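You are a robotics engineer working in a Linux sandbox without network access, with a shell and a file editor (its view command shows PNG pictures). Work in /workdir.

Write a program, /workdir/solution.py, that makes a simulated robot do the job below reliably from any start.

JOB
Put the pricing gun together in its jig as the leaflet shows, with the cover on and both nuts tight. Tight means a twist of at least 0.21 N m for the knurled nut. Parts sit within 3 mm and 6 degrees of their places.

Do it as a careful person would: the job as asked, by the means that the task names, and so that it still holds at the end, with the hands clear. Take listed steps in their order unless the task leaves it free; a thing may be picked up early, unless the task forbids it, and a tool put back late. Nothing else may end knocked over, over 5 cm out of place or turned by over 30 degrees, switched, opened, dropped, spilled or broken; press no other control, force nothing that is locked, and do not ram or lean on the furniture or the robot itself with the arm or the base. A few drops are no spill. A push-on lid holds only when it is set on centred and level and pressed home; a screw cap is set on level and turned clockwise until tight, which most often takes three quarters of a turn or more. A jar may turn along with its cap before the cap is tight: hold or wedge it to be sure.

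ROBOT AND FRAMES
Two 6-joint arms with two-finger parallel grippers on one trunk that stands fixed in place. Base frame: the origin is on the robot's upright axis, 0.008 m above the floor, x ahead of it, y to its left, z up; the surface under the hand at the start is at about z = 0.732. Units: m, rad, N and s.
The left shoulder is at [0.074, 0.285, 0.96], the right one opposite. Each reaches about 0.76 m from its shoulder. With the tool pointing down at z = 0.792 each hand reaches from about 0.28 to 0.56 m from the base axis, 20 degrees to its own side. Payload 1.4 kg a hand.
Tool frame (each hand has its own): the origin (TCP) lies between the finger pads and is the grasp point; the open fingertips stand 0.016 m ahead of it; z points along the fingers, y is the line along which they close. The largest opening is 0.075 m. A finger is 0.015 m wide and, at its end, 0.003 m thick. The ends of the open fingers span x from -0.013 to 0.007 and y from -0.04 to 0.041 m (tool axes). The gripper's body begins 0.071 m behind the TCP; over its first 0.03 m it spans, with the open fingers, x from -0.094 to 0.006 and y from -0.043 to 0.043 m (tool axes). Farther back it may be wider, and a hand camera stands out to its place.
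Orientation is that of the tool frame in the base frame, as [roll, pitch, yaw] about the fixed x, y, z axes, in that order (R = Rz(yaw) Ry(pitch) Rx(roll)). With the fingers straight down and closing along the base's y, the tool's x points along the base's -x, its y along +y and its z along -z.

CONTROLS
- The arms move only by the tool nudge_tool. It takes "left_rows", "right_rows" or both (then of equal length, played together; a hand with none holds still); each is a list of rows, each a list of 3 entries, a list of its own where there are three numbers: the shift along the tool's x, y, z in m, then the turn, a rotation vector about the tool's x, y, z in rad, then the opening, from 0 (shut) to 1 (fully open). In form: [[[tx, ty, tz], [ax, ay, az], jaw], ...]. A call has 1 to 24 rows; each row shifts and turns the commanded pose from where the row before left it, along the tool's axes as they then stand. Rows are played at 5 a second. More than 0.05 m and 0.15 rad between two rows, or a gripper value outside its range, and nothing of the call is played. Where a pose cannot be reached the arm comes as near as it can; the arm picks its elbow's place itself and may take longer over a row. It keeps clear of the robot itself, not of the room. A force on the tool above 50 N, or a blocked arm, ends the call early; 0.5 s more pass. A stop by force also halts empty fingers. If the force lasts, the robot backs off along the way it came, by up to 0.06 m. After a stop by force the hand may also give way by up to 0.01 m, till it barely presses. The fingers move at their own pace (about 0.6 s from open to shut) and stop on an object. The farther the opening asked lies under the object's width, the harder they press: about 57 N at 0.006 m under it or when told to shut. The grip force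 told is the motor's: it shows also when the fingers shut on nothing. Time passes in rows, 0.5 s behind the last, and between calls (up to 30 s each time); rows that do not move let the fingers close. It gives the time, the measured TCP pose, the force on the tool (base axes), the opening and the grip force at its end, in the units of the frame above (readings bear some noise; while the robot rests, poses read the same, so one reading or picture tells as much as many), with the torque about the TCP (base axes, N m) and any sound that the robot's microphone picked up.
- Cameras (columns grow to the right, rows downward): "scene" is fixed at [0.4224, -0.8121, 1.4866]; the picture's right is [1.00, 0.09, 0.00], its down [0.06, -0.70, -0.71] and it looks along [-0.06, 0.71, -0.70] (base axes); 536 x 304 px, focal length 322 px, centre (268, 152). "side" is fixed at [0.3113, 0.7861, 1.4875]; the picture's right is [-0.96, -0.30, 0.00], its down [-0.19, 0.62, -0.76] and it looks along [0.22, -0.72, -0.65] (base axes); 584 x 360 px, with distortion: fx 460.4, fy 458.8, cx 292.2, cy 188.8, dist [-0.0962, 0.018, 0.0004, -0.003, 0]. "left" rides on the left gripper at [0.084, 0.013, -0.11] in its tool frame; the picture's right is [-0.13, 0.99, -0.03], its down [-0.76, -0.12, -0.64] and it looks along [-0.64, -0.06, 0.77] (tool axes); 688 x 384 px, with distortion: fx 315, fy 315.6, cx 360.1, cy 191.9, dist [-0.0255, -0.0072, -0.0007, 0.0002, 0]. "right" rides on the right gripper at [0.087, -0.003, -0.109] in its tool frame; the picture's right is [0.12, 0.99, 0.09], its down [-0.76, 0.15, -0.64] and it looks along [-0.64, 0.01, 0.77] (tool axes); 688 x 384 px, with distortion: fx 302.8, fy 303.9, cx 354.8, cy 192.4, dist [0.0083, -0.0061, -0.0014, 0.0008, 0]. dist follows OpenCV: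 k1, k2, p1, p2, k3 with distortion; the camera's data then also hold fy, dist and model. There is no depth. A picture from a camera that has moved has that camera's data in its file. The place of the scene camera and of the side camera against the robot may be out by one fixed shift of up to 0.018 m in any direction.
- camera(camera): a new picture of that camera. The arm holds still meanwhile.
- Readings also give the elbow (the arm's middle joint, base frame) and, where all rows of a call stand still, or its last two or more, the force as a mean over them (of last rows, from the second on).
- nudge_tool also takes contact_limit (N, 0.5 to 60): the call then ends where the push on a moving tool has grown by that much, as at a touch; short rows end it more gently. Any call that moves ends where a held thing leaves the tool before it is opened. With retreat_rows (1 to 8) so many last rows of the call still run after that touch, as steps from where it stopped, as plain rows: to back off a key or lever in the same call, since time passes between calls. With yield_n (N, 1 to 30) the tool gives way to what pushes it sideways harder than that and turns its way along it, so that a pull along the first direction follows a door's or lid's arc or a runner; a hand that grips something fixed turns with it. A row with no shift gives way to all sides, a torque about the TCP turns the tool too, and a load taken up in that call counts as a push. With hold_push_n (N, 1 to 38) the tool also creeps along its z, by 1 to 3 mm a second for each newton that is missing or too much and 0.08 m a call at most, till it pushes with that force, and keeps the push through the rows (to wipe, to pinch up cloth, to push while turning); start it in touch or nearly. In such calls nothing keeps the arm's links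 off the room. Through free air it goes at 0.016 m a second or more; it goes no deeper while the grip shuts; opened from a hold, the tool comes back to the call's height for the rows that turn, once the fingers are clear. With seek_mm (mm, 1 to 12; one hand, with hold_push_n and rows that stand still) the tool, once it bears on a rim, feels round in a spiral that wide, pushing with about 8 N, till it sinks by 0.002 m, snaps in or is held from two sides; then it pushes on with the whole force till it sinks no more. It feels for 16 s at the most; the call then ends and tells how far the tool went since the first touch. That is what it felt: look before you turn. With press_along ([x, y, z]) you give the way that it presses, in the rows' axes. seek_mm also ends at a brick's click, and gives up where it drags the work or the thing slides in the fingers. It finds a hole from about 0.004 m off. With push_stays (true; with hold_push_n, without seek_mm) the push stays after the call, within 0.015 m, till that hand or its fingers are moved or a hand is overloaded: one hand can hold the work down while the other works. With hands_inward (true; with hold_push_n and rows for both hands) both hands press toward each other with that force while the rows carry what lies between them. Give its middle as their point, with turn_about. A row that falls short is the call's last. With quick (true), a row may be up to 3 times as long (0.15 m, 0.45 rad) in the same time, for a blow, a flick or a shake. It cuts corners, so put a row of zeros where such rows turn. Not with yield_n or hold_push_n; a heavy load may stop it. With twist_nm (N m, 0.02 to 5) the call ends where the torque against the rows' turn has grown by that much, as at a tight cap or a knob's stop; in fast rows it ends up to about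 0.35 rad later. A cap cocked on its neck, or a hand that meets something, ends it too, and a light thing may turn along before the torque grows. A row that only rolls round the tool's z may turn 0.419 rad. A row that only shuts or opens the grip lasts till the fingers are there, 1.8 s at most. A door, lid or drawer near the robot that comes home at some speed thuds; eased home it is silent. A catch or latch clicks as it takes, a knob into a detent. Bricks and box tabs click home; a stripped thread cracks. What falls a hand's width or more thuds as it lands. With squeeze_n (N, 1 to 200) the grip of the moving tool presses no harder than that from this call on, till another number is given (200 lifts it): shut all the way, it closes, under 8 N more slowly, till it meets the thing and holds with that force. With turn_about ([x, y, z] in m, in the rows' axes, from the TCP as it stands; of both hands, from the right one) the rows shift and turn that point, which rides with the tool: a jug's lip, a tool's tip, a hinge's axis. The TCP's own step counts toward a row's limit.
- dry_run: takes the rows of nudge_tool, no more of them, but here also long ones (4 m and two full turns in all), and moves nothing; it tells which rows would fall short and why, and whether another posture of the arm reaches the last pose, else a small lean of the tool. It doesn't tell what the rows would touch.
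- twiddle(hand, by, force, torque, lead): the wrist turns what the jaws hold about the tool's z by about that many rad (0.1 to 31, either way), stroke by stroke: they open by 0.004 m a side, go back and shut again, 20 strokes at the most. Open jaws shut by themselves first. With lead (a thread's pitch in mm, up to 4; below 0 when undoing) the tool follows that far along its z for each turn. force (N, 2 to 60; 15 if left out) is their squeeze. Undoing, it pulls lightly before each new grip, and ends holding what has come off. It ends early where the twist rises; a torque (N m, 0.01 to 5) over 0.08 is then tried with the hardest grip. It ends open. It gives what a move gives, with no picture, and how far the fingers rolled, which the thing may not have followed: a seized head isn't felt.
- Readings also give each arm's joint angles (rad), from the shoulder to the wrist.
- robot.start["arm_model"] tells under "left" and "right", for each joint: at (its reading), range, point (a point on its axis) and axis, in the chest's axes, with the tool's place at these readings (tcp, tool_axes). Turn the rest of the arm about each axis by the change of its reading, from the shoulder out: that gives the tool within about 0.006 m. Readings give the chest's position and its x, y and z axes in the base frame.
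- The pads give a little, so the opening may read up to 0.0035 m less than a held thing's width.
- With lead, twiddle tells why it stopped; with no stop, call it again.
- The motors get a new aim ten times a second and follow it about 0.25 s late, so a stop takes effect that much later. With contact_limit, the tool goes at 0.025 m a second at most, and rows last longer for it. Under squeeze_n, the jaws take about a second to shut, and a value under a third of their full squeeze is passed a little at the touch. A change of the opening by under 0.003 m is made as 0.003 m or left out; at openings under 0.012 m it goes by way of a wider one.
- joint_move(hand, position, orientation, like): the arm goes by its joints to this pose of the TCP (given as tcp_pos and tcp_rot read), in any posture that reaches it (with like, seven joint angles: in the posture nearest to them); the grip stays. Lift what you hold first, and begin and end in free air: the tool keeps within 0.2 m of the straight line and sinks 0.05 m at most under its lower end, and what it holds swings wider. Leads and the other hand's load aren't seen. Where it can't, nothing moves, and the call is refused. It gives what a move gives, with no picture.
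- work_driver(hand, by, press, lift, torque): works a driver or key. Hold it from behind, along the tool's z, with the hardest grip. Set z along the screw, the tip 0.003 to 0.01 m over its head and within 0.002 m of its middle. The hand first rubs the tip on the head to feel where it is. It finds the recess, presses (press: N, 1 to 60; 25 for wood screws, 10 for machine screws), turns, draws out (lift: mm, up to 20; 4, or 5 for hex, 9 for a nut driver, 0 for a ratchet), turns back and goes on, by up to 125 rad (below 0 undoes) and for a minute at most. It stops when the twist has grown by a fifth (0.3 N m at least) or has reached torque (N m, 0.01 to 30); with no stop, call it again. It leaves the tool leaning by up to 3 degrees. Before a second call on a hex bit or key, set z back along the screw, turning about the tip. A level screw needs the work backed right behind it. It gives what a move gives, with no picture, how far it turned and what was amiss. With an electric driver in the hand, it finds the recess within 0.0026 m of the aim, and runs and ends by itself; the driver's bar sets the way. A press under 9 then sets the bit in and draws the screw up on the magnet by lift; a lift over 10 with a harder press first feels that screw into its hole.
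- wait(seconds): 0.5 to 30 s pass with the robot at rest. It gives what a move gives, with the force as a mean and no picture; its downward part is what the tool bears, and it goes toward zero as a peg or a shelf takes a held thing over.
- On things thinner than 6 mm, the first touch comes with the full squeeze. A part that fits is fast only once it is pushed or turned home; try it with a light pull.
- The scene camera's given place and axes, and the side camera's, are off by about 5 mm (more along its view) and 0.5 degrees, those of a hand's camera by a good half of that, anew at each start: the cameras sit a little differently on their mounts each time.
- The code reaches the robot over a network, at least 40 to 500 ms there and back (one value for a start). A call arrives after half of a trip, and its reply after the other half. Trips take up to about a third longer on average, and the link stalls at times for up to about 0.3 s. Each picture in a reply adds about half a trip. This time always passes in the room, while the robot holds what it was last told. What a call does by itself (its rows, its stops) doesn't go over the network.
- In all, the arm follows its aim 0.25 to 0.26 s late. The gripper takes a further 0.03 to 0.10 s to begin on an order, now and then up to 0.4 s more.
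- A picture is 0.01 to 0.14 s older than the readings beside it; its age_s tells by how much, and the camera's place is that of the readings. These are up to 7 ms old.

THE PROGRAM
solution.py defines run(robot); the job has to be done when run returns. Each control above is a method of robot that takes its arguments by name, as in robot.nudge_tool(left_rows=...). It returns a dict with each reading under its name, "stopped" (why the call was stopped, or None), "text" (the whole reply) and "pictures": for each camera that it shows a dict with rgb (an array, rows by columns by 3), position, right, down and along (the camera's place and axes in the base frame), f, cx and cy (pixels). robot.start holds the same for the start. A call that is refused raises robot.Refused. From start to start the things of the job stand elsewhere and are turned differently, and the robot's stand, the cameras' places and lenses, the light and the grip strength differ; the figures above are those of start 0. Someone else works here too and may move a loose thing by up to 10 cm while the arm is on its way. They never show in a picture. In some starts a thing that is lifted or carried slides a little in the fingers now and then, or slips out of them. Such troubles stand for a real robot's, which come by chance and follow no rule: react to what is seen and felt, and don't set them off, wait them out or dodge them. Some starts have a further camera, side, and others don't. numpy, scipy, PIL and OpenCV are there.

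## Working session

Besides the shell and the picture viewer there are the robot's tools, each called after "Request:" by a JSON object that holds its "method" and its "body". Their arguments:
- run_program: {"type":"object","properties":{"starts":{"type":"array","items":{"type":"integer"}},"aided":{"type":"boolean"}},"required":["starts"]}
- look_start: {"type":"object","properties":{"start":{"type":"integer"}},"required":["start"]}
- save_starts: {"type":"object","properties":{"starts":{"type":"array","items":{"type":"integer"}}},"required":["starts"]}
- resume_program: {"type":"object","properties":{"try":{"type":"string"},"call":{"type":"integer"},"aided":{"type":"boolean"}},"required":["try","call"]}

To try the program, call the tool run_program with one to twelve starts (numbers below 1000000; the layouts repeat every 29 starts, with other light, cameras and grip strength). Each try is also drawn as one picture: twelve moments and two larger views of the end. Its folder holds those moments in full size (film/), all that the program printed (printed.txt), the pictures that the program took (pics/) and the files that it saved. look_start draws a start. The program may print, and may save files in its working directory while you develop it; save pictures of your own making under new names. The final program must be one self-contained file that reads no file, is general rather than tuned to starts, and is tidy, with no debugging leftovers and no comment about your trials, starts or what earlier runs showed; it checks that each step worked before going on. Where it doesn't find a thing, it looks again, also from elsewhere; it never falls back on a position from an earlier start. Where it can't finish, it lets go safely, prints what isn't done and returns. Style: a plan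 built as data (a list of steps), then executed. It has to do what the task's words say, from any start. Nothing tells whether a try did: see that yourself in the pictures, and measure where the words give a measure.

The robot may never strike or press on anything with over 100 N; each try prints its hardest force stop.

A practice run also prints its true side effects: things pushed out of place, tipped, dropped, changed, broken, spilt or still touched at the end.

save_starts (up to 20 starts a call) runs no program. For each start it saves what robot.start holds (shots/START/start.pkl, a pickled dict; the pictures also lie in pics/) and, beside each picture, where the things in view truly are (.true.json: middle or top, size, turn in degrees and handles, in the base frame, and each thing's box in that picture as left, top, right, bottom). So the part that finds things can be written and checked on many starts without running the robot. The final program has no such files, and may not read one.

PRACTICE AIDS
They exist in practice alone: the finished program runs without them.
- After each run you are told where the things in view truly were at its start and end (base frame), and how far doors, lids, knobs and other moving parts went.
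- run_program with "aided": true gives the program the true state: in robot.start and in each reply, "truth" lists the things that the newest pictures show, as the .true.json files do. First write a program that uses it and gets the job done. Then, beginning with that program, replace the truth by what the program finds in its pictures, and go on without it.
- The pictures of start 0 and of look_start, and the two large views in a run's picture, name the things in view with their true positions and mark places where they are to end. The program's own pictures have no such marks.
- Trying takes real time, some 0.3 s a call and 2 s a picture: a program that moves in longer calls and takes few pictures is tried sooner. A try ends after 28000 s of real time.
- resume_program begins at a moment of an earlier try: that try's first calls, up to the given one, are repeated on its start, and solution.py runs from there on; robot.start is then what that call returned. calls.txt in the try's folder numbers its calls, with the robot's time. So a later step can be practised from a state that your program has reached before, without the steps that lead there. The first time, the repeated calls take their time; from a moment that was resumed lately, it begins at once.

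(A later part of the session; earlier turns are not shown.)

```bash
cd /workdir && cat src/g_skills.py
```

```text
# ---------------------------------------------------------------- getting about and looking

OVERVIEWS = ((0.3, 0.13, -0.1, -0.3), (0.48, 0.14, -0.1, 0.18), (0.5, 0.3, 0.05, 0.15), (0.3, 0.33, 0.05, -0.3))
OVERVIEW_HEIGHT = 0.93
SHUT, NEARLY_SHUT = 0.0, 0.002


def overview(arm, x, y, heading, tilt):
    side = SIDES[arm.hand]
    return pose([x, side * y, OVERVIEW_HEIGHT], pointing(side * heading, tilt))


class Scout:
    """Moves the hands about above the work and finds things with their cameras."""

    def __init__(self, robot):
        self.rig = Rig(robot)
        self.world = World(self.rig)
        self.sways = cycle((0.0, 0.35, -0.35))

    def viewpoint(self, arm, target, axes, height=TRAVEL_HEIGHT):
        """The tool pose with these axes whose camera has the target just above the fingertips."""
        eye, ray = axes @ arm.mount[:3, 3], axes @ [-np.sin(24 * DEG), 0, np.cos(24 * DEG)]
        return pose(target - eye + ray * (self.world.shell[2, 3] + height + eye[2] - target[2]) / ray[2], axes)

    def viewpoints(self, arm, target, views):
        """A tool pose within reach and clear of clutter for each (angle aside, least tilt, height) that has one."""
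        straight = np.arctan2(*(target - ARM_BASES[arm.hand])[1::-1])
        clutter, points = self.world.clutter, hand_points(0, 0)
        for aside, least, height in views:
            for tilt in np.arange(least, 0.8, 0.05):
                tool = self.viewpoint(arm, target, pointing(straight + aside, tilt), height)
                if strain(arm, tool, tool[2, 3]) < 5 and clutter.ravel()[cells_of(apply(tool, points), clutter)].max() < 0.015:
                    yield tool
                    break

    def raised(self, tool):
        return shifted(tool, UP * max(self.world.shell[2, 3] + TRAVEL_HEIGHT - tool[2, 3], 0))

    def way_to(self, arm, tool):
        """Straight up to the travel height, then across to the tool pose or to above it."""
        lifted = self.raised(arm.aim)
        return arm.line(arm.aim, lifted, 0.02) + arm.sweep(lifted, self.raised(tool))

    def go(self, arm, tool, *opening):
        if not any(self.rig.play({arm: self.way_to(arm, tool) + list(opening)}) for _ in range(3)):
            raise Trouble(f"the {arm.hand} arm does not get through")

    def park(self, arm):
        if distance(arm.aim, overview(arm, *PARKED)) > 0.02:
            self.go(arm, overview(arm, *PARKED))

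    def travel(self, arm, tool, *opening):
        self.park(self.rig.other(arm))
        self.go(arm, tool, *opening)

    def close_looks(self, target, asides=(0.0, 0.7, -0.7), arm=None):
        """Pictures of a place from several sides, each taken only when it is asked for."""
        arm = arm or self.rig.arms[int(target[1] < 0)]
        for tool in self.viewpoints(arm, target, [(aside, -0.1, 0.1) for aside in asides]):
            self.travel(arm, tool, NEARLY_SHUT)
            yield self.world.look(arm)

    def survey(self):
        """Pictures of the whole table, each time from a little elsewhere."""
        pictures, sway, arms = [], next(self.sways), self.rig.arms
        for arm in arms:
            if arm.aim[2, 3] < OVERVIEW_HEIGHT - 0.03:
                self.park(arm)
        for x, y, heading, tilt in OVERVIEWS:
            self.rig.play({arm: [NEARLY_SHUT] + arm.sweep(arm.aim, overview(arm, x, y, heading + sway, tilt)) for arm in arms})
            pictures += [self.world.shoot(arm) for arm in arms]
        return pictures

    def find_shell(self, pictures):
        world, fits = self.world, []
        doubt = spread(0.012, 0.012, 0.012, 0.04, 0.04, 0.12)
        level = world.shell[2, 3] + world.closed * COVER_HEIGHT * world.size
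        found = [spot for picture in pictures for spot in islice(spots([picture], SHELL, level, world.size), 2)]
        for _, frame, picture in sorted(found, key=lambda spot: -spot[0])[:14]:
            guess = inverse(picture.frame) @ shifted(frame, UP * (world.shell[2, 3] - level))
            start = fit_silhouette(picture, world.landmark, guess, doubt, world.size, likeness(picture, "blue"))
            fits.append((locate(picture, world.landmark, start, doubt / 6, world.size), picture))
        fits = [(fit, picture) for fit, picture in fits if fit.support > 0.5]
        if not fits:
            raise Trouble("the gun's shell is not to be seen")
        fit, picture = max(fits, key=lambda each: each[0].support * min(each[0].visible, 0.6))
        frame = picture.frame @ fit.seen
        world.shell = pose(frame[:3, 3], turn(UP * yaw_of(frame)))
        world.sightings = [(picture.arm, picture.joints, fit, world.size)]
        world.calibrate()

    def get_bearings(self):
        """Finds the shell, calibrates both arms on it, and notes where the parts lie."""
        world, pictures = self.world, self.survey()
        self.find_shell(pictures)
        for picture in pictures:
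            world.anchor(picture)
        for arm in self.rig.arms:
            views = ((0.0, 0.0, 0.12), (0.7, 0.1, 0.09), (-0.7, 0.35, 0.09))
            for tool in self.viewpoints(arm, world.in_shell(-20, 0, WALL)[:3, 3], views):
                self.travel(arm, tool)
                world.look(arm)
        for thing in world.things:
            thing.frame = None
        self.take_stock(pictures)

    def take_stock(self, pictures):
        """Looks for the parts whose places are not known; gives for each the places where it may be."""
        for picture in pictures:
            self.world.place(picture)
        suspects = {thing: find(self.world, pictures, thing) for thing in self.world.missing()}
        self.world.map_clutter(pictures)
        return suspects

    def search(self, thing):
        """Looks for a part from above, then closely wherever it may be, then closely all over the table."""
        world, pictures = self.world, self.survey()
        for picture in pictures:
            world.anchor(picture)
        likely = self.take_stock(pictures)[thing][:3] + [thing.last_place] * (thing.last_place is not None)
        places = [(place[:2], (0.0, 0.7)) for place in likely]
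        places += [((x, y), (0.0,)) for y in (-0.38, -0.12, 0.12, 0.38) for x in (0.32, 0.48, 0.64)]
        looks = (picture for place, asides in places for picture in self.close_looks(np.r_[place, world.shell[2, 3]], asides))
        while thing.frame is None:
            picture = next(looks, None)
            if picture is None:
                raise Trouble(f"the {thing.kind.name} is nowhere to be seen")
            find(world, [picture], thing)

    def find_all(self):
        for _ in self.world.things:
            for thing in self.world.missing()[:1]:
                self.search(thing)
        if self.world.missing():
            raise Trouble("the parts cannot be told apart")


# ---------------------------------------------------------------- turning a nut

TIGHT, SLIPPING, RISING = 0.4, 0.27, 0.1


class Strokes:
    """Turns a nut on its stud by hand: grip, turn clockwise, open, swing back."""

    def __init__(self, scout, nut, seat):
        self.rig, self.world, self.seat = scout.rig, scout.world, seat
        self.centre = self.world.in_shell(*seat)
        self.arm, first, self.span = longest_stroke(self.world, nut, self.centre)
        note("strokes", self.arm.hand, self.span / DEG, np.arcsin(-first[2, 0]) / DEG)  # DEV
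        self.grip = inverse(self.centre) @ shifted(first, UP * 2.5 * MM)
        self.width = NUT.grips[0][3] * self.world.size
        self.angle, self.sag, self.twists = 0.0, 0.0, [0.08] * 3
        scout.travel(self.arm, first, self.width + PICK_GAP)
        self.rig.nudge(self.arm, shifted(first, UP * 0.025))
        self.aim_anew()
        self.rig.settle(self.arm, self.tool_at(0), 0.002)

    def aim_anew(self):
        picture = self.world.look(self.arm)
        self.centre[:3, 3] = (picture.to_arm @ self.world.in_shell(*self.seat))[:3, 3]
        note(" aim", (self.centre - self.world.in_shell(*self.seat))[:3, 3] * 1e3, picture.anchored)  # DEV

    def tool_at(self, angle):
        return self.centre @ pose(rotation=turn(-UP * angle)) @ self.grip

    def swing(self, end, pace, *opening):
        angles = np.linspace(self.angle, end, int(abs(end - self.angle) / pace) + 2)[1:]
        way = self.arm.eased([self.arm.joints_for(shifted(self.tool_at(angle), UP * self.sag)) for angle in angles])
        done = self.rig.play({self.arm: list(opening) + way}, quick=True)
        middle = self.span / 2
        self.angle = end if done else middle + wrap(heading_of(self.tool_at(middle)) - heading_of(self.arm.tool))
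        note(" swing", end, done, "open", (self.arm.opening - self.width) * 1e3, self.arm.force, step_between(self.tool_at(self.angle), self.arm.tool) / np.repeat([MM, DEG], 3))  # DEV
        return done

    def swing_back(self):
        if not self.swing(0.0, 0.42, self.width + PICK_GAP):
            raise Trouble("the hand is held up beside the nut")
        self.sag = np.clip(self.sag + 0.4 * (self.tool_at(0) - self.arm.tool)[2, 3], -0.002, 0.004)
        self.rig.settle(self.arm, self.tool_at(0), 0.0035)

    def twist(self):
        """The torque with which the nut resists, beyond what the joints' friction takes in every turn."""
        self.twists.append(self.arm.torque[2] + cross2((self.arm.tool - self.centre)[:3, 3], self.arm.force))
        note("  twist", self.twists[-1], np.median(self.twists))  # DEV
        return self.twists[-1] - np.clip(np.median(self.twists), 0.05, 0.13)

    def run_down(self, angle):
        """Quick strokes with a light grip, which slips when the nut comes down on the cover."""
        for count in range(int(angle / self.span)):
            turned = self.swing(self.span, 0.25, self.width - 0.0025)
            free = turned and self.twist() < RISING + 0.06 and self.arm.opening > self.width - 0.0024
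            self.swing_back()
            if not free or count % 4 == 0:
                self.aim_anew()
            if not free:
                break

    def pull_tight(self):
        """Short turns with the full grip, till the twist is high, or stays so while the pads slip round the nut."""
        twists = [RISING]
        for _ in range(int(60 / self.span)):
            self.rig.play({self.arm: [SHUT]})
            while self.angle < self.span - 0.1:
                step = 0.4 if max(twists[-2:]) < RISING else 0.15
                if not self.swing(min(self.angle + step, self.span), 0.21) or abs(self.arm.opening - self.width) > 0.004:
                    raise Trouble("the fingers lost the nut")
                twists.append(self.twist())
                if np.mean(twists[-2:]) > TIGHT or twists[-1] > TIGHT + 0.1 or sum(twists[-25:]) > 25 * SLIPPING:
                    note("TIGHT", np.array(twists[-8:]))  # DEV
                    return
            self.swing_back()
            self.aim_anew()
        raise Trouble("the nut does not get tight")


# ---------------------------------------------------------------- fitting parts

SEATED, ENTERED, HOVER = 0.0025, 0.0033, 0.005
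PROBES = at_height(np.vstack([np.zeros((3, 2)), ring(0, 0, 1.5 * MM, 5)[[0, 2, 4, 1, 3]]]), 0)


class Fitter(Scout):
    """Takes the parts and puts them where they belong."""

    def next_part(self, kind, seat):
        """The part of this kind that is on the seat already, or else a loose one."""
        things = [thing for thing in self.world.things if thing.kind is kind and (not thing.seat or thing.seat[:2] == seat[:2])]
        return min(things, key=lambda thing: (not thing.seat, thing.frame is None))

    def sight(self, picture, thing, enough):
        """Looks for a loose part where it was, then all over the picture."""
        score, frame = inspect(self.world, picture, thing, thing.frame)
        note(" sight", thing.kind.name, score, step_between(thing.frame, frame) / np.repeat([MM, DEG], 3), picture.anchored)  # DEV
        if score > enough:
            thing.score, thing.frame = score, frame
            return
        thing.mistakes.append(thing.frame)
        thing.lose(thing.frame)
        find(self.world, [picture], thing)
        raise Trouble(f"the {thing.kind.name} is not where it was")

    def pick(self, thing, transfer):
        arm, world, kind = transfer.arm, self.world, thing.kind
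        grip = inverse(thing.frame) @ transfer.take
        self.travel(arm, self.viewpoint(arm, apply(transfer.take, PAD), transfer.take[:3, :3]), transfer.width + PICK_GAP)
        for lift, enough in (((kind.height - kind.spare + 10) * world.size, 0.4), (0.0, 0.27)):
            picture = world.look(arm)
            self.sight(picture, thing, enough)
            change = step_between(transfer.take, thing.frame @ grip)
            if np.linalg.norm(change[:3]) > 0.012 or np.linalg.norm(change[3:]) > 0.17:
                raise Trouble(f"the {kind.name} lies otherwise than it seemed")
            goal = shifted(picture.to_arm @ thing.frame @ grip, UP * lift)
            self.rig.nudge(arm, goal)
        if self.rig.settle(arm, goal, 0.002):
            note(" at grip", (arm.tool - goal)[:3, 3] * 1e3, arm.force)  # DEV
            self.rig.play({arm: [transfer.width - 0.002, SHUT]})
        note(" shut", arm.opening * 1e3, transfer.width * 1e3)  # DEV
        if not -0.004 < arm.opening - transfer.width < 0.0025:
            thing.shunned.append(transfer.choice)
            thing.mistakes.append(thing.frame)
            self.release(arm, transfer.width + PICK_GAP)
            raise Trouble(f"the fingers did not close on the {kind.name}")
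        arm.held, arm.transfer, transfer.origin = thing, transfer, thing.frame
        arm.hold = inverse(arm.tool) @ picture.to_arm @ thing.frame
        arm.hold[1, 3] = inverse(grip)[1, 3]
        picture = world.look(arm)
        tool = picture.frame @ inverse(arm.mount)
        standing = tool @ arm.hold
        standing[2, 3] = transfer.origin[2, 3]
        arm.hold = inverse(tool) @ standing
        arm.hold = inverse(tool) @ held_pose(world, picture)

    def release(self, arm, opening):
        arm.held = None
        self.rig.play({arm: [opening, None] + arm.line(arm.aim, self.raised(arm.aim), 0.015)})

    def watch(self, arm, watcher):
        """A new picture from the watcher's camera, and the pose of the arm's part in it."""
        picture = self.world.look(watcher)
        if watcher is arm:
            return picture, held_pose(self.world, picture)
        guess = inverse(picture.frame) @ arm.tool @ arm.hold
        fit = locate(picture, arm.held.kind.shape, guess, spread(*[3 * MM] * 3, *[DEG] * 3), self.world.size)
        note("  watch", fit.support, fit.visible, step_between(guess, fit.seen) / np.repeat([MM, DEG], 3), picture.anchored)  # DEV
        return (picture, picture.frame @ fit.seen) if fit.support > 0.5 else self.watch(arm, arm)

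    @staticmethod
    def aligned(arm, part, place):
        """The tool pose that brings the held part from where it is to the place."""
        axes = turn(UP * yaw_of(part)) if arm.held.kind.round else place[:3, :3]
        return pose(place[:3, 3], axes) @ inverse(part) @ arm.tool

    def land(self, arm, watcher, place, beyond):
        """Steers the held part to just over a place, then lowers it by so much more than it takes."""
        over = inverse(self.world.shell) @ shifted(place, UP * HOVER)
        for count in range(4):
            picture, part = self.watch(arm, watcher)
            goal = self.aligned(arm, part, self.world.shell @ over)
            miss = (goal - arm.tool)[:3, 3]
            note(" hover", miss * 1e3, step_between(arm.tool, goal)[3:] / DEG, picture.anchored)  # DEV
            near = np.linalg.norm(miss[:2]) < 0.005 and -0.008 < miss[2] < 0.003
            if near or (count == 3 and np.linalg.norm(miss) < 0.02):
                break
            if count == 3 or arm.leeway(goal, stretched=-0.2) < -0.05 or not self.rig.nudge(arm, goal):
                raise Trouble(f"the {arm.held.kind.name} cannot be brought to its place in this grip")
        self.rig.nudge(arm, goal, shifted(goal, -UP * (HOVER + beyond)), pace=0.005)

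    def set_down(self, arm, tool, place):
        thing = arm.held
        self.travel(arm, tool)
        self.land(arm, arm, place, 0.003)
        self.release(arm, arm.transfer.width + PICK_GAP)
        thing.score, thing.frame = 1.0, place

    def fetch(self, thing, seat, only_stopover=False):
        """Takes the part in a grip that suits its seat, by way of a handier place if need be."""
        for _ in range(3):
            self.find_all()
            transfer = plan_transfer(self.world, thing, self.world.in_shell(*seat))
            note("plan", thing.kind.name, transfer.arm.hand, np.arcsin(-transfer.take[2, 0]) / DEG, transfer.cost, transfer.stopover is not None)  # DEV
            if not np.isfinite(transfer.cost):
                break
            if transfer.stopover is not None or not only_stopover:
                self.pick(thing, transfer)
            if transfer.stopover is None:
                return transfer
            self.set_down(transfer.arm, transfer.put, transfer.stopover)
        thing.mistakes.append(thing.frame)
        thing.lose(thing.frame)
        raise Trouble(f"there is no way to take the {thing.kind.name}")

    def post_watcher(self, watcher):
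        """Brings the free hand's camera beside the gun's end."""
        target = self.world.in_shell(-200 if watcher.hand == "left" else 235, -10, WALL)[:3, 3]
        tools = (self.viewpoint(watcher, target, pointing(0.0, tilt), 0.11) for tilt in np.arange(0, 0.8, 0.05))
        self.go(watcher, max(tools, key=lambda tool: min(watcher.leeway(tool), 0.05)))

    def push(self, arm, shift, radius=0.0):
        """Aims the tool so far beyond where it is held up, and works it round in a circle."""
        centre = pose(arm.tool[:3, 3] + shift, arm.aim[:3, :3])
        circle = [*ring(0, 0, radius, 8), (radius, 0), (0, 0)] if radius else []
        self.rig.play({arm: arm.line(arm.aim, centre, 0.005) + [arm.joints_for(shifted(centre, [x, y, 0])) for x, y in circle]})

    def work_in(self, arm, watcher, seat, entry):
        """Works a landed part down its pins. If it does not get home, gives the ways from it to their tips as seen."""
        world, thing, misses = self.world, arm.held, []
        for count in range(4):
            picture, part = self.watch(arm, watcher)
            miss = (world.in_shell(*seat[:2], entry) - part)[:3, 3]
            height, depth, centred = part[2, 3] - world.in_shell(*seat)[2, 3], miss[2], np.linalg.norm(miss[:2]) < 0.005
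            note(" TRY" if count == 0 else " PUSH", thing.kind.name, "miss", miss * 1e3, "lag", (arm.tool - arm.aim)[:3, 3] * 1e3, arm.force)  # DEV
            if centred and depth > ENTERED and height < 2.5 * SEATED and (count or thing.kind is not NUT):
                if min(height_over(world, picture, thing, seat), height + MM) < (0.0015 if thing.kind is NUT else SEATED):
                    return []
            misses.append(miss)
            if count == 3 or not centred or (count and depth < 0.0012):
                return misses
            sliding = count == 0 and depth > 0.005 and thing.kind is not NUT
            down = min(height, depth + 0.008) + 0.008 + 0.005 * count
            self.push(arm, miss * ([0, 0, 0] if sliding else [2, 2, 0]) - UP * down, 0.0 if sliding else 0.006)

    def insert(self, arm, watcher, seat, entry):
        """Feels the held part onto its pins, whose tips it meets at the entry height, and presses it home."""
        world, kind, aside = self.world, arm.held.kind, np.zeros(3)
        for probe in PROBES:
            self.land(arm, watcher, shifted(world.in_shell(*seat[:2], entry, *seat[3:]), aside + probe), 0.01)
            misses = self.work_in(arm, watcher, seat, entry)
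            if not misses:
                return
            miss = misses[-1]
            aside[:2] = (aside + 0.5 * (misses[0] + probe))[:2].clip(-0.003, 0.003)
            may_have_caught = kind is NUT and np.linalg.norm(miss[:2]) < 0.005 and miss[2] > 0.0012
            lift = 0.007 if may_have_caught else 0.007 + miss[2]
            self.rig.play({arm: arm.eased(arm.line(arm.tool, shifted(arm.tool, UP * lift), 0.008))})
            if may_have_caught and self.watch(arm, watcher)[1][2, 3] < world.in_shell(*seat[:2], entry)[2, 3] - 0.0015:
                note(" CAUGHT")  # DEV
                return self.push(arm, -UP * 0.01)
            if len(misses) == 4 and miss[2] > 0.006:
                break
        raise Trouble(f"the {kind.name} does not go on")

    def confirm(self, thing, pictures):
        """Makes sure that a part that was let go is on its seat."""
        for picture in pictures:
            if height_over(self.world, picture, thing, thing.seat) < SEATED:
                return
        thing.lose(self.world.in_shell(*thing.seat))
        raise Trouble(f"the {thing.kind.name} is not on its seat")

    def looks_from(self, arm, seat):
        yield self.world.look(arm)
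        yield from self.close_looks(self.world.in_shell(*seat)[:3, 3])

    def lay_ready(self, kind, seats):
        """Moves those parts to a handier place that would be hard to get at later."""
        for thing, seat in zip([thing for thing in self.world.things if thing.kind is kind], seats):
            self.fetch(thing, seat, only_stopover=True)

    def fit(self, kind, seat, entry):
        thing = self.next_part(kind, seat)
        if thing.seat:
            return self.confirm(thing, self.close_looks(self.world.in_shell(*seat)[:3, 3]))
        transfer = self.fetch(thing, seat)
        arm = watcher = transfer.arm
        self.travel(arm, transfer.put)
        if kind is COVER:
            watcher = self.rig.other(arm)
            self.watch(arm, arm)
            self.post_watcher(watcher)
        self.insert(arm, watcher, seat, entry)
        thing.seat = seat
        self.release(arm, transfer.width + (PICK_GAP if kind in (NUT, COVER) else RELEASE_GAP))
        self.confirm(thing, self.looks_from(watcher, seat))

    def screw_on(self, stud):
        world, start, seat = self.world, (*stud, THREAD_START), (*stud, LID)
        begun = self.next_part(NUT, seat).seat
        self.fit(NUT, start, STUD_TOP)
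        nut = self.next_part(NUT, seat)
        strokes = Strokes(self, nut, seat)
        try:
            if not begun:
                strokes.run_down(2 * np.pi * (THREAD_START - LID - 0.5) / PITCH)
            strokes.pull_tight()
        finally:
            self.release(strokes.arm, strokes.width + PICK_GAP)
        if not any(height_over(world, picture, nut, seat) < SEATED for picture in self.looks_from(strokes.arm, seat)):
            raise Trouble("the nut is not down on the cover")
        nut.seat = seat

    def free_hands(self):
        """Puts down whatever is still held."""
        for arm in self.rig.arms:
            if arm.held:
                arm.held.shunned.append(arm.transfer.choice)
                self.set_down(arm, *spare_place(self.world, arm))

    def stand_clear(self):
        for arm in self.rig.arms:
            self.park(arm)
```

```bash
cd /workdir && cat src/c_vision.py src/d_parts.py
```

```text
# ---------------------------------------------------------------- pictures

class Picture:
    """A camera picture with its lens; points are given in the camera's own frame."""

    def __init__(self, data):
        self.rgb = np.asarray(data["rgb"], np.uint8)
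        self.height, self.width = self.rgb.shape[:2]
        self.focal = np.array([data["f"], data.get("fy", data["f"])], float)
        self.centre = np.array([data["cx"], data["cy"]], float) - 0.5
        self.lens = np.array(data.get("dist", np.zeros(5)), float)
        left, _, right = np.linalg.svd(np.column_stack([data["right"], data["down"], data["along"]]))
        self.frame = pose(data["position"], left @ right)
        self.soft = cv2.GaussianBlur(self.rgb.astype(np.float32), (0, 0), 0.7)
        self.level = cv2.GaussianBlur(self.soft.mean(2), (0, 0), 2.0) + 25
        self.hidden = np.zeros((self.height, self.width), np.uint8)
        self.maps = {}
        self.tones = None

    def set_reference(self, colour):
        """Keeps lightness, redness and blueness as logarithms against a colour."""
        red, green, blue = np.moveaxis(np.log((self.soft + 8) / (np.float32(colour) + 8)), 2, 0)
        self.tones = (red + green + blue) / 3, red - green, blue - green

    def edge_maps(self, blur):
        """For eight directions, how clearly an edge runs at or near each pixel."""
        if blur not in self.maps and blur == 0:
            right, down = (cv2.Sobel(self.soft, cv2.CV_32F, i, 1 - i, scale=1 / 8) for i in (1, 0))
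            xx, xy, yy = (np.einsum("ijk,ijk->ij", a, b) for a, b in ((right, right), (right, down), (down, down)))
            slopes = np.sqrt(np.abs([xx * float(c * c) + xy * float(2 * c * s) + yy * float(s * s)
                                     for c, s in ring(0, 0, 1, 16)[:8]])) / self.level
            clear = np.maximum(slopes - np.roll(slopes, 4, 0) - 0.015, 0)
            self.maps[0] = (255 * clear / (clear + 0.07)).astype(np.uint8)
        elif blur not in self.maps:
            disc = cv2.getStructuringElement(cv2.MORPH_ELLIPSE, (2 * (blur // 2) + 1,) * 2)
            self.maps[blur] = np.array([cv2.GaussianBlur(cv2.dilate(m, disc), (0, 0), blur * 0.7)
                                        for m in self.edge_maps(0)])
        return self.maps[blur]

    def project(self, points):
        depth = np.maximum(points[..., 2], 1e-3)
        x, y = (np.clip(points[..., i] / depth, -1.7, 1.7) for i in (0, 1))
        k1, k2, p1, p2, k3 = self.lens
        r2 = x * x + y * y
        near = np.minimum(r2, 2.6)
        gain = 1 + near * (k1 + near * (k2 + near * k3))
        bent = np.stack([x * gain + 2 * p1 * x * y + p2 * (r2 + 2 * x * x),
                         y * gain + p1 * (r2 + 2 * y * y) + 2 * p2 * x * y], -1)
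        return bent * self.focal + self.centre

    def pixels(self, world_points):
        return self.project(apply(inverse(self.frame), world_points))

    def rays(self, pixels):
        flat = (np.asarray(pixels, float).reshape(-1, 1, 2) - self.centre) / self.focal
        flat = cv2.undistortPoints(flat, np.eye(3), self.lens)[:, 0]
        return np.column_stack([flat, np.ones(len(flat))])

    def on_level(self, pixels, height):
        """Where the pixels' rays meet a level plane, in the base frame."""
        rays = self.rays(pixels) @ self.frame[:3, :3].T
        return self.frame[:3, 3] + rays * ((height - self.frame[2, 3]) / np.minimum(rays[:, 2:], -0.02))

    def shows(self, pixels, border=3):
        column, row = np.round(pixels[..., 0]).astype(int), np.round(pixels[..., 1]).astype(int)
        inside = (column >= border) & (column < self.width - border) & (row >= border) & (row < self.height - border)
        return inside & (self.hidden[row.clip(0, self.height - 1), column.clip(0, self.width - 1)] == 0)


def likeness(picture, colour):
    """How much each pixel looks like the named colour, from 0 to 1."""
    light, red, blue = picture.tones
    if colour in ("pale", "dark"):
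        plain = (2 - np.hypot(red - 0.11, blue - 0.02) / 0.11).clip(0, 1)
        return plain * (light * (2.5 if colour == "pale" else -1.6)).clip(0, 1)
    return {"blue": lambda: (blue - red - 0.15) * 4, "purple": lambda: (np.minimum(red, blue) - 0.1) * 5,
            "red": lambda: (red + np.minimum(0.45 * blue, -blue) - 0.35) * 4,
            "orange": lambda: (np.minimum(red, -1.5 * blue) - 0.25) * 2}[colour]().clip(0, 1)


def sample(image, pixels):
    grid = np.asarray(pixels, np.float32).reshape(len(pixels), -1, 2)
    values = cv2.remap(image, grid[..., 0], grid[..., 1], cv2.INTER_LINEAR, borderMode=cv2.BORDER_REPLICATE)
    return values.reshape(np.shape(pixels)[:-1] + image.shape[2:])


def paint(mask, pixels, hull=False):
    corners = np.round(np.asarray(pixels) * 8).astype(np.int32)
    cv2.fillPoly(mask, [cv2.convexHull(corners) if hull else corners], 1, cv2.LINE_8, 3)


def paint_prism(mask, foot, top):
    paint(mask, top)
    for i in range(len(top)):
        paint(mask, [foot[i - 1], foot[i], top[i], top[i - 1]])


# ---------------------------------------------------------------- shapes

def ring(x, y, radius, count=24):
    angles = np.arange(count) * 2 * np.pi / count
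    return np.column_stack([x + radius * np.cos(angles), y + radius * np.sin(angles)])


def at_height(outline, z):
    return np.column_stack([outline, np.full(len(outline), z)])


def inset(outline, depth):
    """A counter-clockwise outline moved inward."""
    along = unit(np.roll(outline, -1, 0) - outline)
    after = np.column_stack([-along[:, 1], along[:, 0]])
    before = np.roll(after, 1, 0)
    return outline + depth * (before + after) / (1 + np.sum(before * after, 1, keepdims=True))


class Shape:
    """Upright prisms and cylinders, in mm, with the edges that a camera can see on them."""

    def __init__(self, spacing=2.0):
        self.spacing = spacing
        self.points, self.tangents = np.zeros((0, 3)), np.zeros((0, 3))
        self.prisms, self.cylinders = [], []

    def add_edge(self, points, tangents):
        self.points = np.vstack([self.points, points])
        self.tangents = np.vstack([self.tangents, unit(np.broadcast_to(tangents, np.shape(points)))])

    def path(self, corners):
        for start, end in zip(corners[:-1], corners[1:]):
            count = max(1, int(np.linalg.norm(end - start) / self.spacing + 0.37))
            self.add_edge(start + np.outer((np.arange(count) + 0.5) / count, end - start), end - start)
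        return self

    def circle(self, x, y, z, radius):
        around = ring(0, 0, 1, max(12, int(7 * radius / self.spacing)))
        self.add_edge(at_height(around * radius + [x, y], z), at_height(around[:, ::-1] * [-1, 1], 0))
        return self

    def cylinder(self, x, y, radius, low, high):
        self.cylinders.append((x, y, radius, low, high))
        return self.circle(x, y, low, radius).circle(x, y, high, radius)

    def prism(self, outline, low, high, edges=True):
        outline = np.array(outline, float)
        self.prisms.append((outline, low, high))
        for z in (low, high) if edges else ():
            self.path(at_height(np.vstack([outline, outline[:1]]), z))
        return self

    def uprights(self, corners, low, high):
        for x, y in corners:
            self.path(np.array([[x, y, low], [x, y, high]], float))
        return self

    def edges(self, eye):
        """Edge points and their tangents, with the cylinders' flanks as they are seen from the eye."""
        points, tangents = [self.points], [self.tangents]
        for x, y, radius, low, high in self.cylinders:
            away = np.hypot(eye[0] - x, eye[1] - y)
            count = int((high - low) / min(self.spacing, 2.0) + 0.37)
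            heights = low + (np.arange(count) + 0.5) * (high - low) / max(count, 1)
            for side in (-1, 1):
                angle = np.arctan2(eye[1] - y, eye[0] - x) + side * np.arccos(min(radius / away, 1))
                flank = [x + radius * np.cos(angle), y + radius * np.sin(angle)]
                points.append(np.column_stack([np.tile(flank, (count, 1)), heights]))
                tangents.append(np.tile(UP, (count, 1)))
        return np.vstack(points), np.vstack(tangents)

    def blocks(self, points, eye, grow=-0.1):
        """Which of the points this shape hides from the eye."""
        way = eye - points
        rise = np.where(np.abs(way[:, 2]) < 1e-6, 1e-6, way[:, 2])
        blocked = np.zeros(len(points), bool)

        def within(low, high):
            ends = np.sort([(low - grow - points[:, 2]) / rise, (high + grow - points[:, 2]) / rise], 0).clip(0, 1)
            index = np.flatnonzero((ends[1] > ends[0]) & ~blocked)
            start = points[index, :2] + way[index, :2] * ends[0, index, None]
            return index, start, way[index, :2] * (ends[1] - ends[0])[index, None]

        for x, y, radius, low, high in self.cylinders:
            index, start, run = within(low, high)
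            share = (np.sum(([x, y] - start) * run, 1) / (np.sum(run * run, 1) + 1e-12)).clip(0, 1)
            blocked[index] = np.linalg.norm(start + run * share[:, None] - [x, y], axis=1) < radius + grow
        for outline, low, high in self.prisms:
            index, start, run = within(low, high)
            corners = inset(outline, -grow)
            sides = np.roll(corners, -1, 0) - corners
            offset, run = corners - start[:, None], run[:, None] + 1e-9
            slant = cross2(run, sides) + 1e-12
            on_ray, on_side = cross2(offset, sides) / slant, cross2(offset, run) / slant
            ahead = (on_side >= 0) & (on_side < 1) & (on_ray > 0)
            blocked[index] = np.any(ahead & (on_ray < 1), 1) | (ahead.sum(1) % 2 == 1)
        return blocked

    def silhouette(self, picture, seen, size):
        """The pixels that the shape covers; seen is its pose in the camera's frame."""
        mask = np.zeros((picture.height, picture.width), np.uint8)
        for outline, low, high in self.prisms:
            paint_prism(mask, *(picture.project(apply(seen, at_height(outline, z) * size)) for z in (low, high)))
        for x, y, radius, low, high in self.cylinders:
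            rims = np.vstack([at_height(ring(x, y, radius), z) for z in (low, high)])
            paint(mask, picture.project(apply(seen, rims * size)), hull=True)
        return mask


# ---------------------------------------------------------------- fitting shapes to pictures

class Outline:
    """The visible edge points of a shape in a picture; others are (shape, pose in the camera) that may hide it."""

    def __init__(self, picture, shape, seen, size, others=()):
        eye = inverse(seen)[:3, 3] / size
        points, tangents = shape.edges(eye)
        index = np.flatnonzero(~shape.blocks(points, eye))
        self.possible = len(index)
        in_camera = apply(seen, points[index] * size)
        keep = (in_camera[:, 2] > 0.03) & picture.shows(picture.project(in_camera))
        for other, other_seen in others:
            back = inverse(other_seen)
            keep[keep] = ~other.blocks(apply(back, in_camera[keep]) / size, back[:3, 3] / size, grow=1.2)
        self.picture, self.index = picture, index[keep]
        self.points, self.tangents = points[self.index] * size, tangents[self.index]

    def place(self, seen):
        """Pixels, edge normals, and how far each point moves along its normal with a step of the pose."""
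        in_camera = apply(seen, self.points)
        pixels = self.picture.project(in_camera)
        flow = np.stack([self.picture.project(in_camera + 1e-5 * axis) - pixels for axis in seen[:3, :3].T], 1) * 1e5
        normals = unit(np.einsum("nij,ni->nj", flow, self.tangents))[:, ::-1] * [-1, 1]
        by_shift = np.einsum("nij,nj->ni", flow, normals)
        return pixels, normals, np.hstack([by_shift, np.cross(self.points, by_shift)])


def profiles(image, pixels, normals, reach):
    """The image's slope across each edge point, at offsets along the normal."""
    offsets = np.arange(-reach - 1, reach + 1.01, 0.5)
    across = pixels[:, None] + offsets[:, None] * normals[:, None]
    along = (normals[:, ::-1] * [-1, 1])[:, None]
    values = sum(sample(image, across + k * along) for k in (-1.0, 0.0, 1.0)) / 3
    return offsets[1:-1], values[:, 2:] - values[:, :-2]


def nearest_peaks(offsets, slopes, width, enough):
    """For each profile the offset and height of the best peak, near ones preferred."""
    left, middle, right = slopes[:, :-2], slopes[:, 1:-1], slopes[:, 2:]
    merit = np.tanh(middle / enough) * np.exp(-0.5 * (offsets[1:-1] / width) ** 2)
    merit = np.where((middle >= left) & (middle > right), merit, 0)
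    best = (np.arange(len(slopes)), merit.argmax(1))
    between = 0.5 * (left[best] - right[best]) / np.minimum(left[best] - 2 * middle[best] + right[best], -1e-9)
    return offsets[1:-1][best[1]] + 0.5 * between.clip(-1, 1), np.where(merit[best] > 0, middle[best], 0)


def find_edges(picture, pixels, normals, reach):
    offsets, slopes = profiles(picture.soft, pixels, normals, reach)
    contrast = np.linalg.norm(slopes, axis=2) / sample(picture.level, pixels)[:, None]
    misses, heights = nearest_peaks(offsets, contrast, reach * 0.6, 0.15)
    return misses, ((heights - 0.02) / 0.07).clip(0, 1)


def robust_step(jacobian, misses, weights, width, noise, off_prior, stiffness):
    step = np.zeros(6)
    for _ in range(4):
        trust = weights / (1 + ((misses - jacobian @ step) / width) ** 2) ** 2 / noise ** 2
        information = jacobian.T @ (jacobian * trust[:, None])
        step = np.linalg.solve(information + stiffness, jacobian.T @ (trust * misses) - stiffness @ off_prior)
    return step, information


def fit_silhouette(picture, shape, guess, doubt, size, likeness, others=(), reaches=(24, 14, 8, 5, 3)):
    """Pulls the shape's outer contour onto the border of the region that has its colour."""
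    seen, stiffness = guess, np.linalg.inv(doubt)
    for reach in reaches:
        outline = Outline(picture, shape, seen, size, others)
        if len(outline.points) < 8:
            break
        pixels, normals, jacobian = outline.place(seen)
        mask = shape.silhouette(picture, seen, size).astype(np.float32)
        inward = np.round(sample(mask, pixels + 1.8 * normals) - sample(mask, pixels - 1.8 * normals))
        offsets, slopes = profiles(likeness, pixels, normals, reach)
        slopes = slopes * inward[:, None] * picture.shows(pixels[:, None] + offsets[:, None] * normals[:, None])
        misses, heights = nearest_peaks(offsets, slopes, reach * 0.8, 0.3)
        step, _ = robust_step(jacobian, misses, ((heights - 0.04) / 0.1).clip(0, 1), reach * 0.6,
                              max(1.0, reach / 3), step_between(guess, seen), stiffness)
        seen = stepped(seen, step)
    return seen


class Fit:
    """A shape's pose in the camera's frame, refined on its edges; shift is how many pixels it is from the prior."""

    def __init__(self, picture, shape, start, prior, doubt, size, others=(), reaches=(3, 2, 2, 1.5)):
        self.seen, self.information = start, np.zeros((6, 6))
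        self.support = self.visible = self.count = self.merit = self.shift = 0
        outline = Outline(picture, shape, start, size, others)
        if len(outline.points) < 8:
            return
        stiffness = np.linalg.inv(doubt)
        for reach in reaches:
            pixels, normals, jacobian = outline.place(self.seen)
            misses, weights = find_edges(picture, pixels, normals, reach)
            step, self.information = robust_step(jacobian, misses, weights, reach * 0.6, 0.8,
                                                 step_between(prior, self.seen), stiffness)
            self.seen = stepped(self.seen, step)
        agreeing = np.minimum(2 * weights, 1) * (np.abs(misses - jacobian @ step) < 0.7)
        self.count, self.support = agreeing.sum(), agreeing.mean()
        self.visible = len(agreeing) / outline.possible
        off_prior = step_between(prior, self.seen)
        self.merit = self.support - 0.004 * off_prior @ stiffness @ off_prior
        self.shift = np.sqrt(np.mean((jacobian @ off_prior) ** 2))


def search(picture, shape, guess, doubt, size, others=()):
    """Poses near the guess at which the shape's edges lie on edges of the picture, the best first."""
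    outline = Outline(picture, shape, guess, size, others)
    if len(outline.points) < 8:
        return [guess]
    random = np.random.default_rng(0)
    chosen = random.permutation(len(outline.points))[:220]
    pixels, normals, _ = (values[chosen] for values in outline.place(guess))
    direction = np.round(np.arctan2(normals[:, 1], normals[:, 0]) * 8 / np.pi).astype(int) % 8
    root = np.linalg.cholesky(doubt)
    flow = np.array([(picture.project(apply(stepped(guess, 1e-3 * step), outline.points[chosen])) - pixels).ravel()
                     for step in root.T]) * 1e3
    sway, modes = np.linalg.eigh(flow @ flow.T / len(pixels))
    sway = np.sqrt(np.maximum(sway, 1e-9))
    flow = (modes.T @ flow).astype(np.float32)

    def merits(tries, blur):
        spots = (pixels + 0.5 + (tries.astype(np.float32) @ flow).reshape(len(tries), -1, 2)).astype(np.int32)
        hits = picture.edge_maps(blur)[direction, spots[..., 1].clip(0, picture.height - 1),
                                       spots[..., 0].clip(0, picture.width - 1)]
        return hits.mean(1) / 255 - 0.003 * np.sum(tries ** 2, 1)

    tries = random.normal(size=(2500, 6)) * np.where(sway > 2, 1.4, 0.5)
    for blur in (8, 4, 4, 2, 2, 0, 0)[0 if sway[-1] > 10 else 2 if sway[-1] > 4 else 4:]:
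        best = tries[np.argsort(-merits(tries, blur))[:200]]
        leaders = []
        while len(best) and len(leaders) < 10:
            leaders.append(best[0])
            best = best[np.linalg.norm((best - best[0]) * sway, axis=1) > max(blur, 2.0)]
        jitter = np.minimum(0.6, max(blur, 1.2) * 0.6 / sway)
        tries = np.vstack([leaders, np.repeat(leaders, 70, 0) + random.normal(size=(70 * len(leaders), 6)) * jitter])
    return [stepped(guess, root @ modes @ leader) for leader in leaders]


def locate(picture, shape, guess, doubt, size, others=()):
    """The best fit of a shape near a guess, whose error has the covariance doubt."""
    starts = search(picture, shape, guess, doubt, size, others)[:3]
    return max((Fit(picture, shape, start, guess, doubt, size, others) for start in starts), key=lambda fit: fit.merit)

# ---------------------------------------------------------------- the gun's parts, in mm in the shell's frame

CONTOUR = np.array([
    (11.57, 2.6), (21.89, 10.59), (114.18, 8.73), (125.67, 16.56), (127.55, 33.75), (118.0, 43.26), (27.5, 47.12),
    (10.04, 60.66), (-11.12, 68.32), (-34.15, 67.3), (-78.35, 54.87), (-111.09, 31.83), (-126.54, 1.1),
    (-127.55, -32.67), (-118.99, -56.58), (-107.35, -66.29), (-68.98, -68.32), (-30.26, -52.87), (0.2, -33.84)])
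LEVER = np.array([
    (-74.57, 7.95), (-70.95, 0.48), (-53.72, -3.39), (-17.2, -1.33), (23.92, -8.32), (67.68, -13.55),
    (75.21, -8.76), (73.63, -1.41), (26.19, 4.74), (-37.76, 13.74), (-69.0, 14.16)])
SQUARE = np.array([(-1, -1), (1, -1), (1, 1), (-1, 1)])
BLOCK = SQUARE * [14.28, 17.34]
BOARD = SQUARE * [337.0, 158.9] + [-1.3, -61.6]
PINS = {"head": (-96.67, 10.68), "head 2": (-96.67, -8.56), "ink": (-105.37, -41.28), "feed": (-64.89, -37.47),
        "guide": (-66.83, 33.75), "trigger": (-36.01, -16.3), "trigger 2": (-14.84, -18.22)}
HUB = (-18.69, 33.71)
STUDS = ((-53.36, 2.97), (96.88, 26.02))
BOARD_THICKNESS, FLOOR, WALL, PIN_TOP, STUD_TOP = 8.6, 3.4, 10.7, 21.5, 38.5
PART_HEIGHT, COVER_HEIGHT, NUT_HEIGHT = 21.15, 18.0, 13.35
LID, THREAD_START, PITCH = WALL + COVER_HEIGHT, 34.3, 0.8
BOARD_COLOUR = (81, 96, 92)


def shell_shape():
    inner = inset(CONTOUR, 2.77)
    shape = Shape(3.0).prism(CONTOUR, 0, FLOOR, edges=False)
    shape.prism(np.vstack([CONTOUR, inner[::-1]]), FLOOR, WALL, edges=False)
    for outline, z in ((np.vstack([CONTOUR, CONTOUR[:1]]), 0), (CONTOUR[[-1, 0]], FLOOR),
                       (CONTOUR, WALL), (inner, WALL), (inner, FLOOR)):
        shape.path(at_height(outline, z))
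    for pin in PINS.values():
        shape.cylinder(*pin, 2.35, FLOOR, 20.5)
    for stud in STUDS:
        shape.cylinder(*stud, 4.2, FLOOR, 25.3).cylinder(*stud, 2.45, 25.3, 36.7)
    return shape.cylinder(*HUB, 8.06, FLOOR, 19.7)


def closed_shape():
    shape = Shape(3.0).prism(CONTOUR, 0, LID)
    for stud in STUDS:
        shape.cylinder(*stud, 2.45, LID, 36.7)
    return shape


def jig_shape():
    shape = Shape().prism(SQUARE * [11.6, 14.4] + [82, -31], 0, FLOOR)
    for peg in ((-132.5, -15.5), (-88.5, -72.7), (-58, 66.3), (76.5, 50.5), (76.5, 4), (132.2, 24.6)):
        shape.cylinder(*peg, 4.8, 0, 8.6)
    return shape.cylinder(289, 33, 2.5, 0, 8.6).cylinder(289, -49, 2.5, 0, 8.6)


class Kind:
    """A kind of part. Grips are (x, y, heading, width); the fingertips stop spare mm above its foot."""

    def __init__(self, name, colour, height, marks=(), radius=None, outline=None, grips=(), spare=8.5, shape=None):
        self.name, self.colour, self.height, self.marks, self.spare = name, colour, height, marks, spare
        self.round = radius is not None
        self.outline = ring(0, 0, radius) if self.round else outline
        self.extent = np.linalg.norm(self.outline, axis=1).max()
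        self.hull = Shape(3.0).prism(self.outline, 0, height).points
        self.grips = [(0, 0, 0, 2 * radius)] if self.round else grips
        self.shape = shape or Shape(1.5 if self.extent < 50 else 2.5)
        if shape is None and self.round:
            self.shape.cylinder(0, 0, radius, 0, height)
        elif shape is None:
            self.shape.prism(outline, 0, height).uprights(outline if len(outline) == 4 else (), 0, height)
        for x, y, size in marks:
            self.shape.circle(x, y, height, size)


JIG, CLOSED_GUN = jig_shape(), closed_shape()
SHELL = Kind("shell", "blue", WALL, outline=CONTOUR, shape=shell_shape())
HEAD = Kind("print head", "dark", PART_HEIGHT, [(-4.74, 9.65, 2.7), (-4.74, -9.65, 2.7), (7.07, 8.45, 4.38)],
            outline=BLOCK, grips=[(0, 0, 0, 34.7), (0, 0, 90, 28.6), (0, 0, 180, 34.7), (0, 0, -90, 28.6)])
INK = Kind("ink roller", "purple", PART_HEIGHT, [(0, 0, 2.71)], radius=6.53)
FEED = Kind("feed wheel", "pale", PART_HEIGHT, [(0, 0, 2.8)], radius=15.2)
ROLL = Kind("label roll", "orange", 20.1, [(0, 0, 8.66), (0, 0, 11.32)], radius=23.7)
GUIDE = Kind("guide roller", "pale", PART_HEIGHT, [(0, 0, 2.8)], radius=7.56)
TRIGGER = Kind("trigger", "red", PART_HEIGHT, [(-67.03, 7.04, 3.29), (-45.88, 5.2, 2.69)],
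               outline=LEVER, grips=[(-46, 5.45, 1.2, 16.8), (-46, 5.45, 181.2, 16.8)])
COVER = Kind("cover", "blue", COVER_HEIGHT, [(*stud, 2.8) for stud in STUDS],
             outline=CONTOUR, grips=[(42, 28.35, -1.8, 36.3), (42, 28.35, 178.2, 36.3)], spare=3.0)
NUT = Kind("nut", "dark", NUT_HEIGHT, [(0, 0, 2.68)], radius=11.7, spare=3.0,
           shape=Shape(1.5).cylinder(0, 0, 8.7, 0, 4.3).cylinder(0, 0, 11.7, 4.3, NUT_HEIGHT))
```

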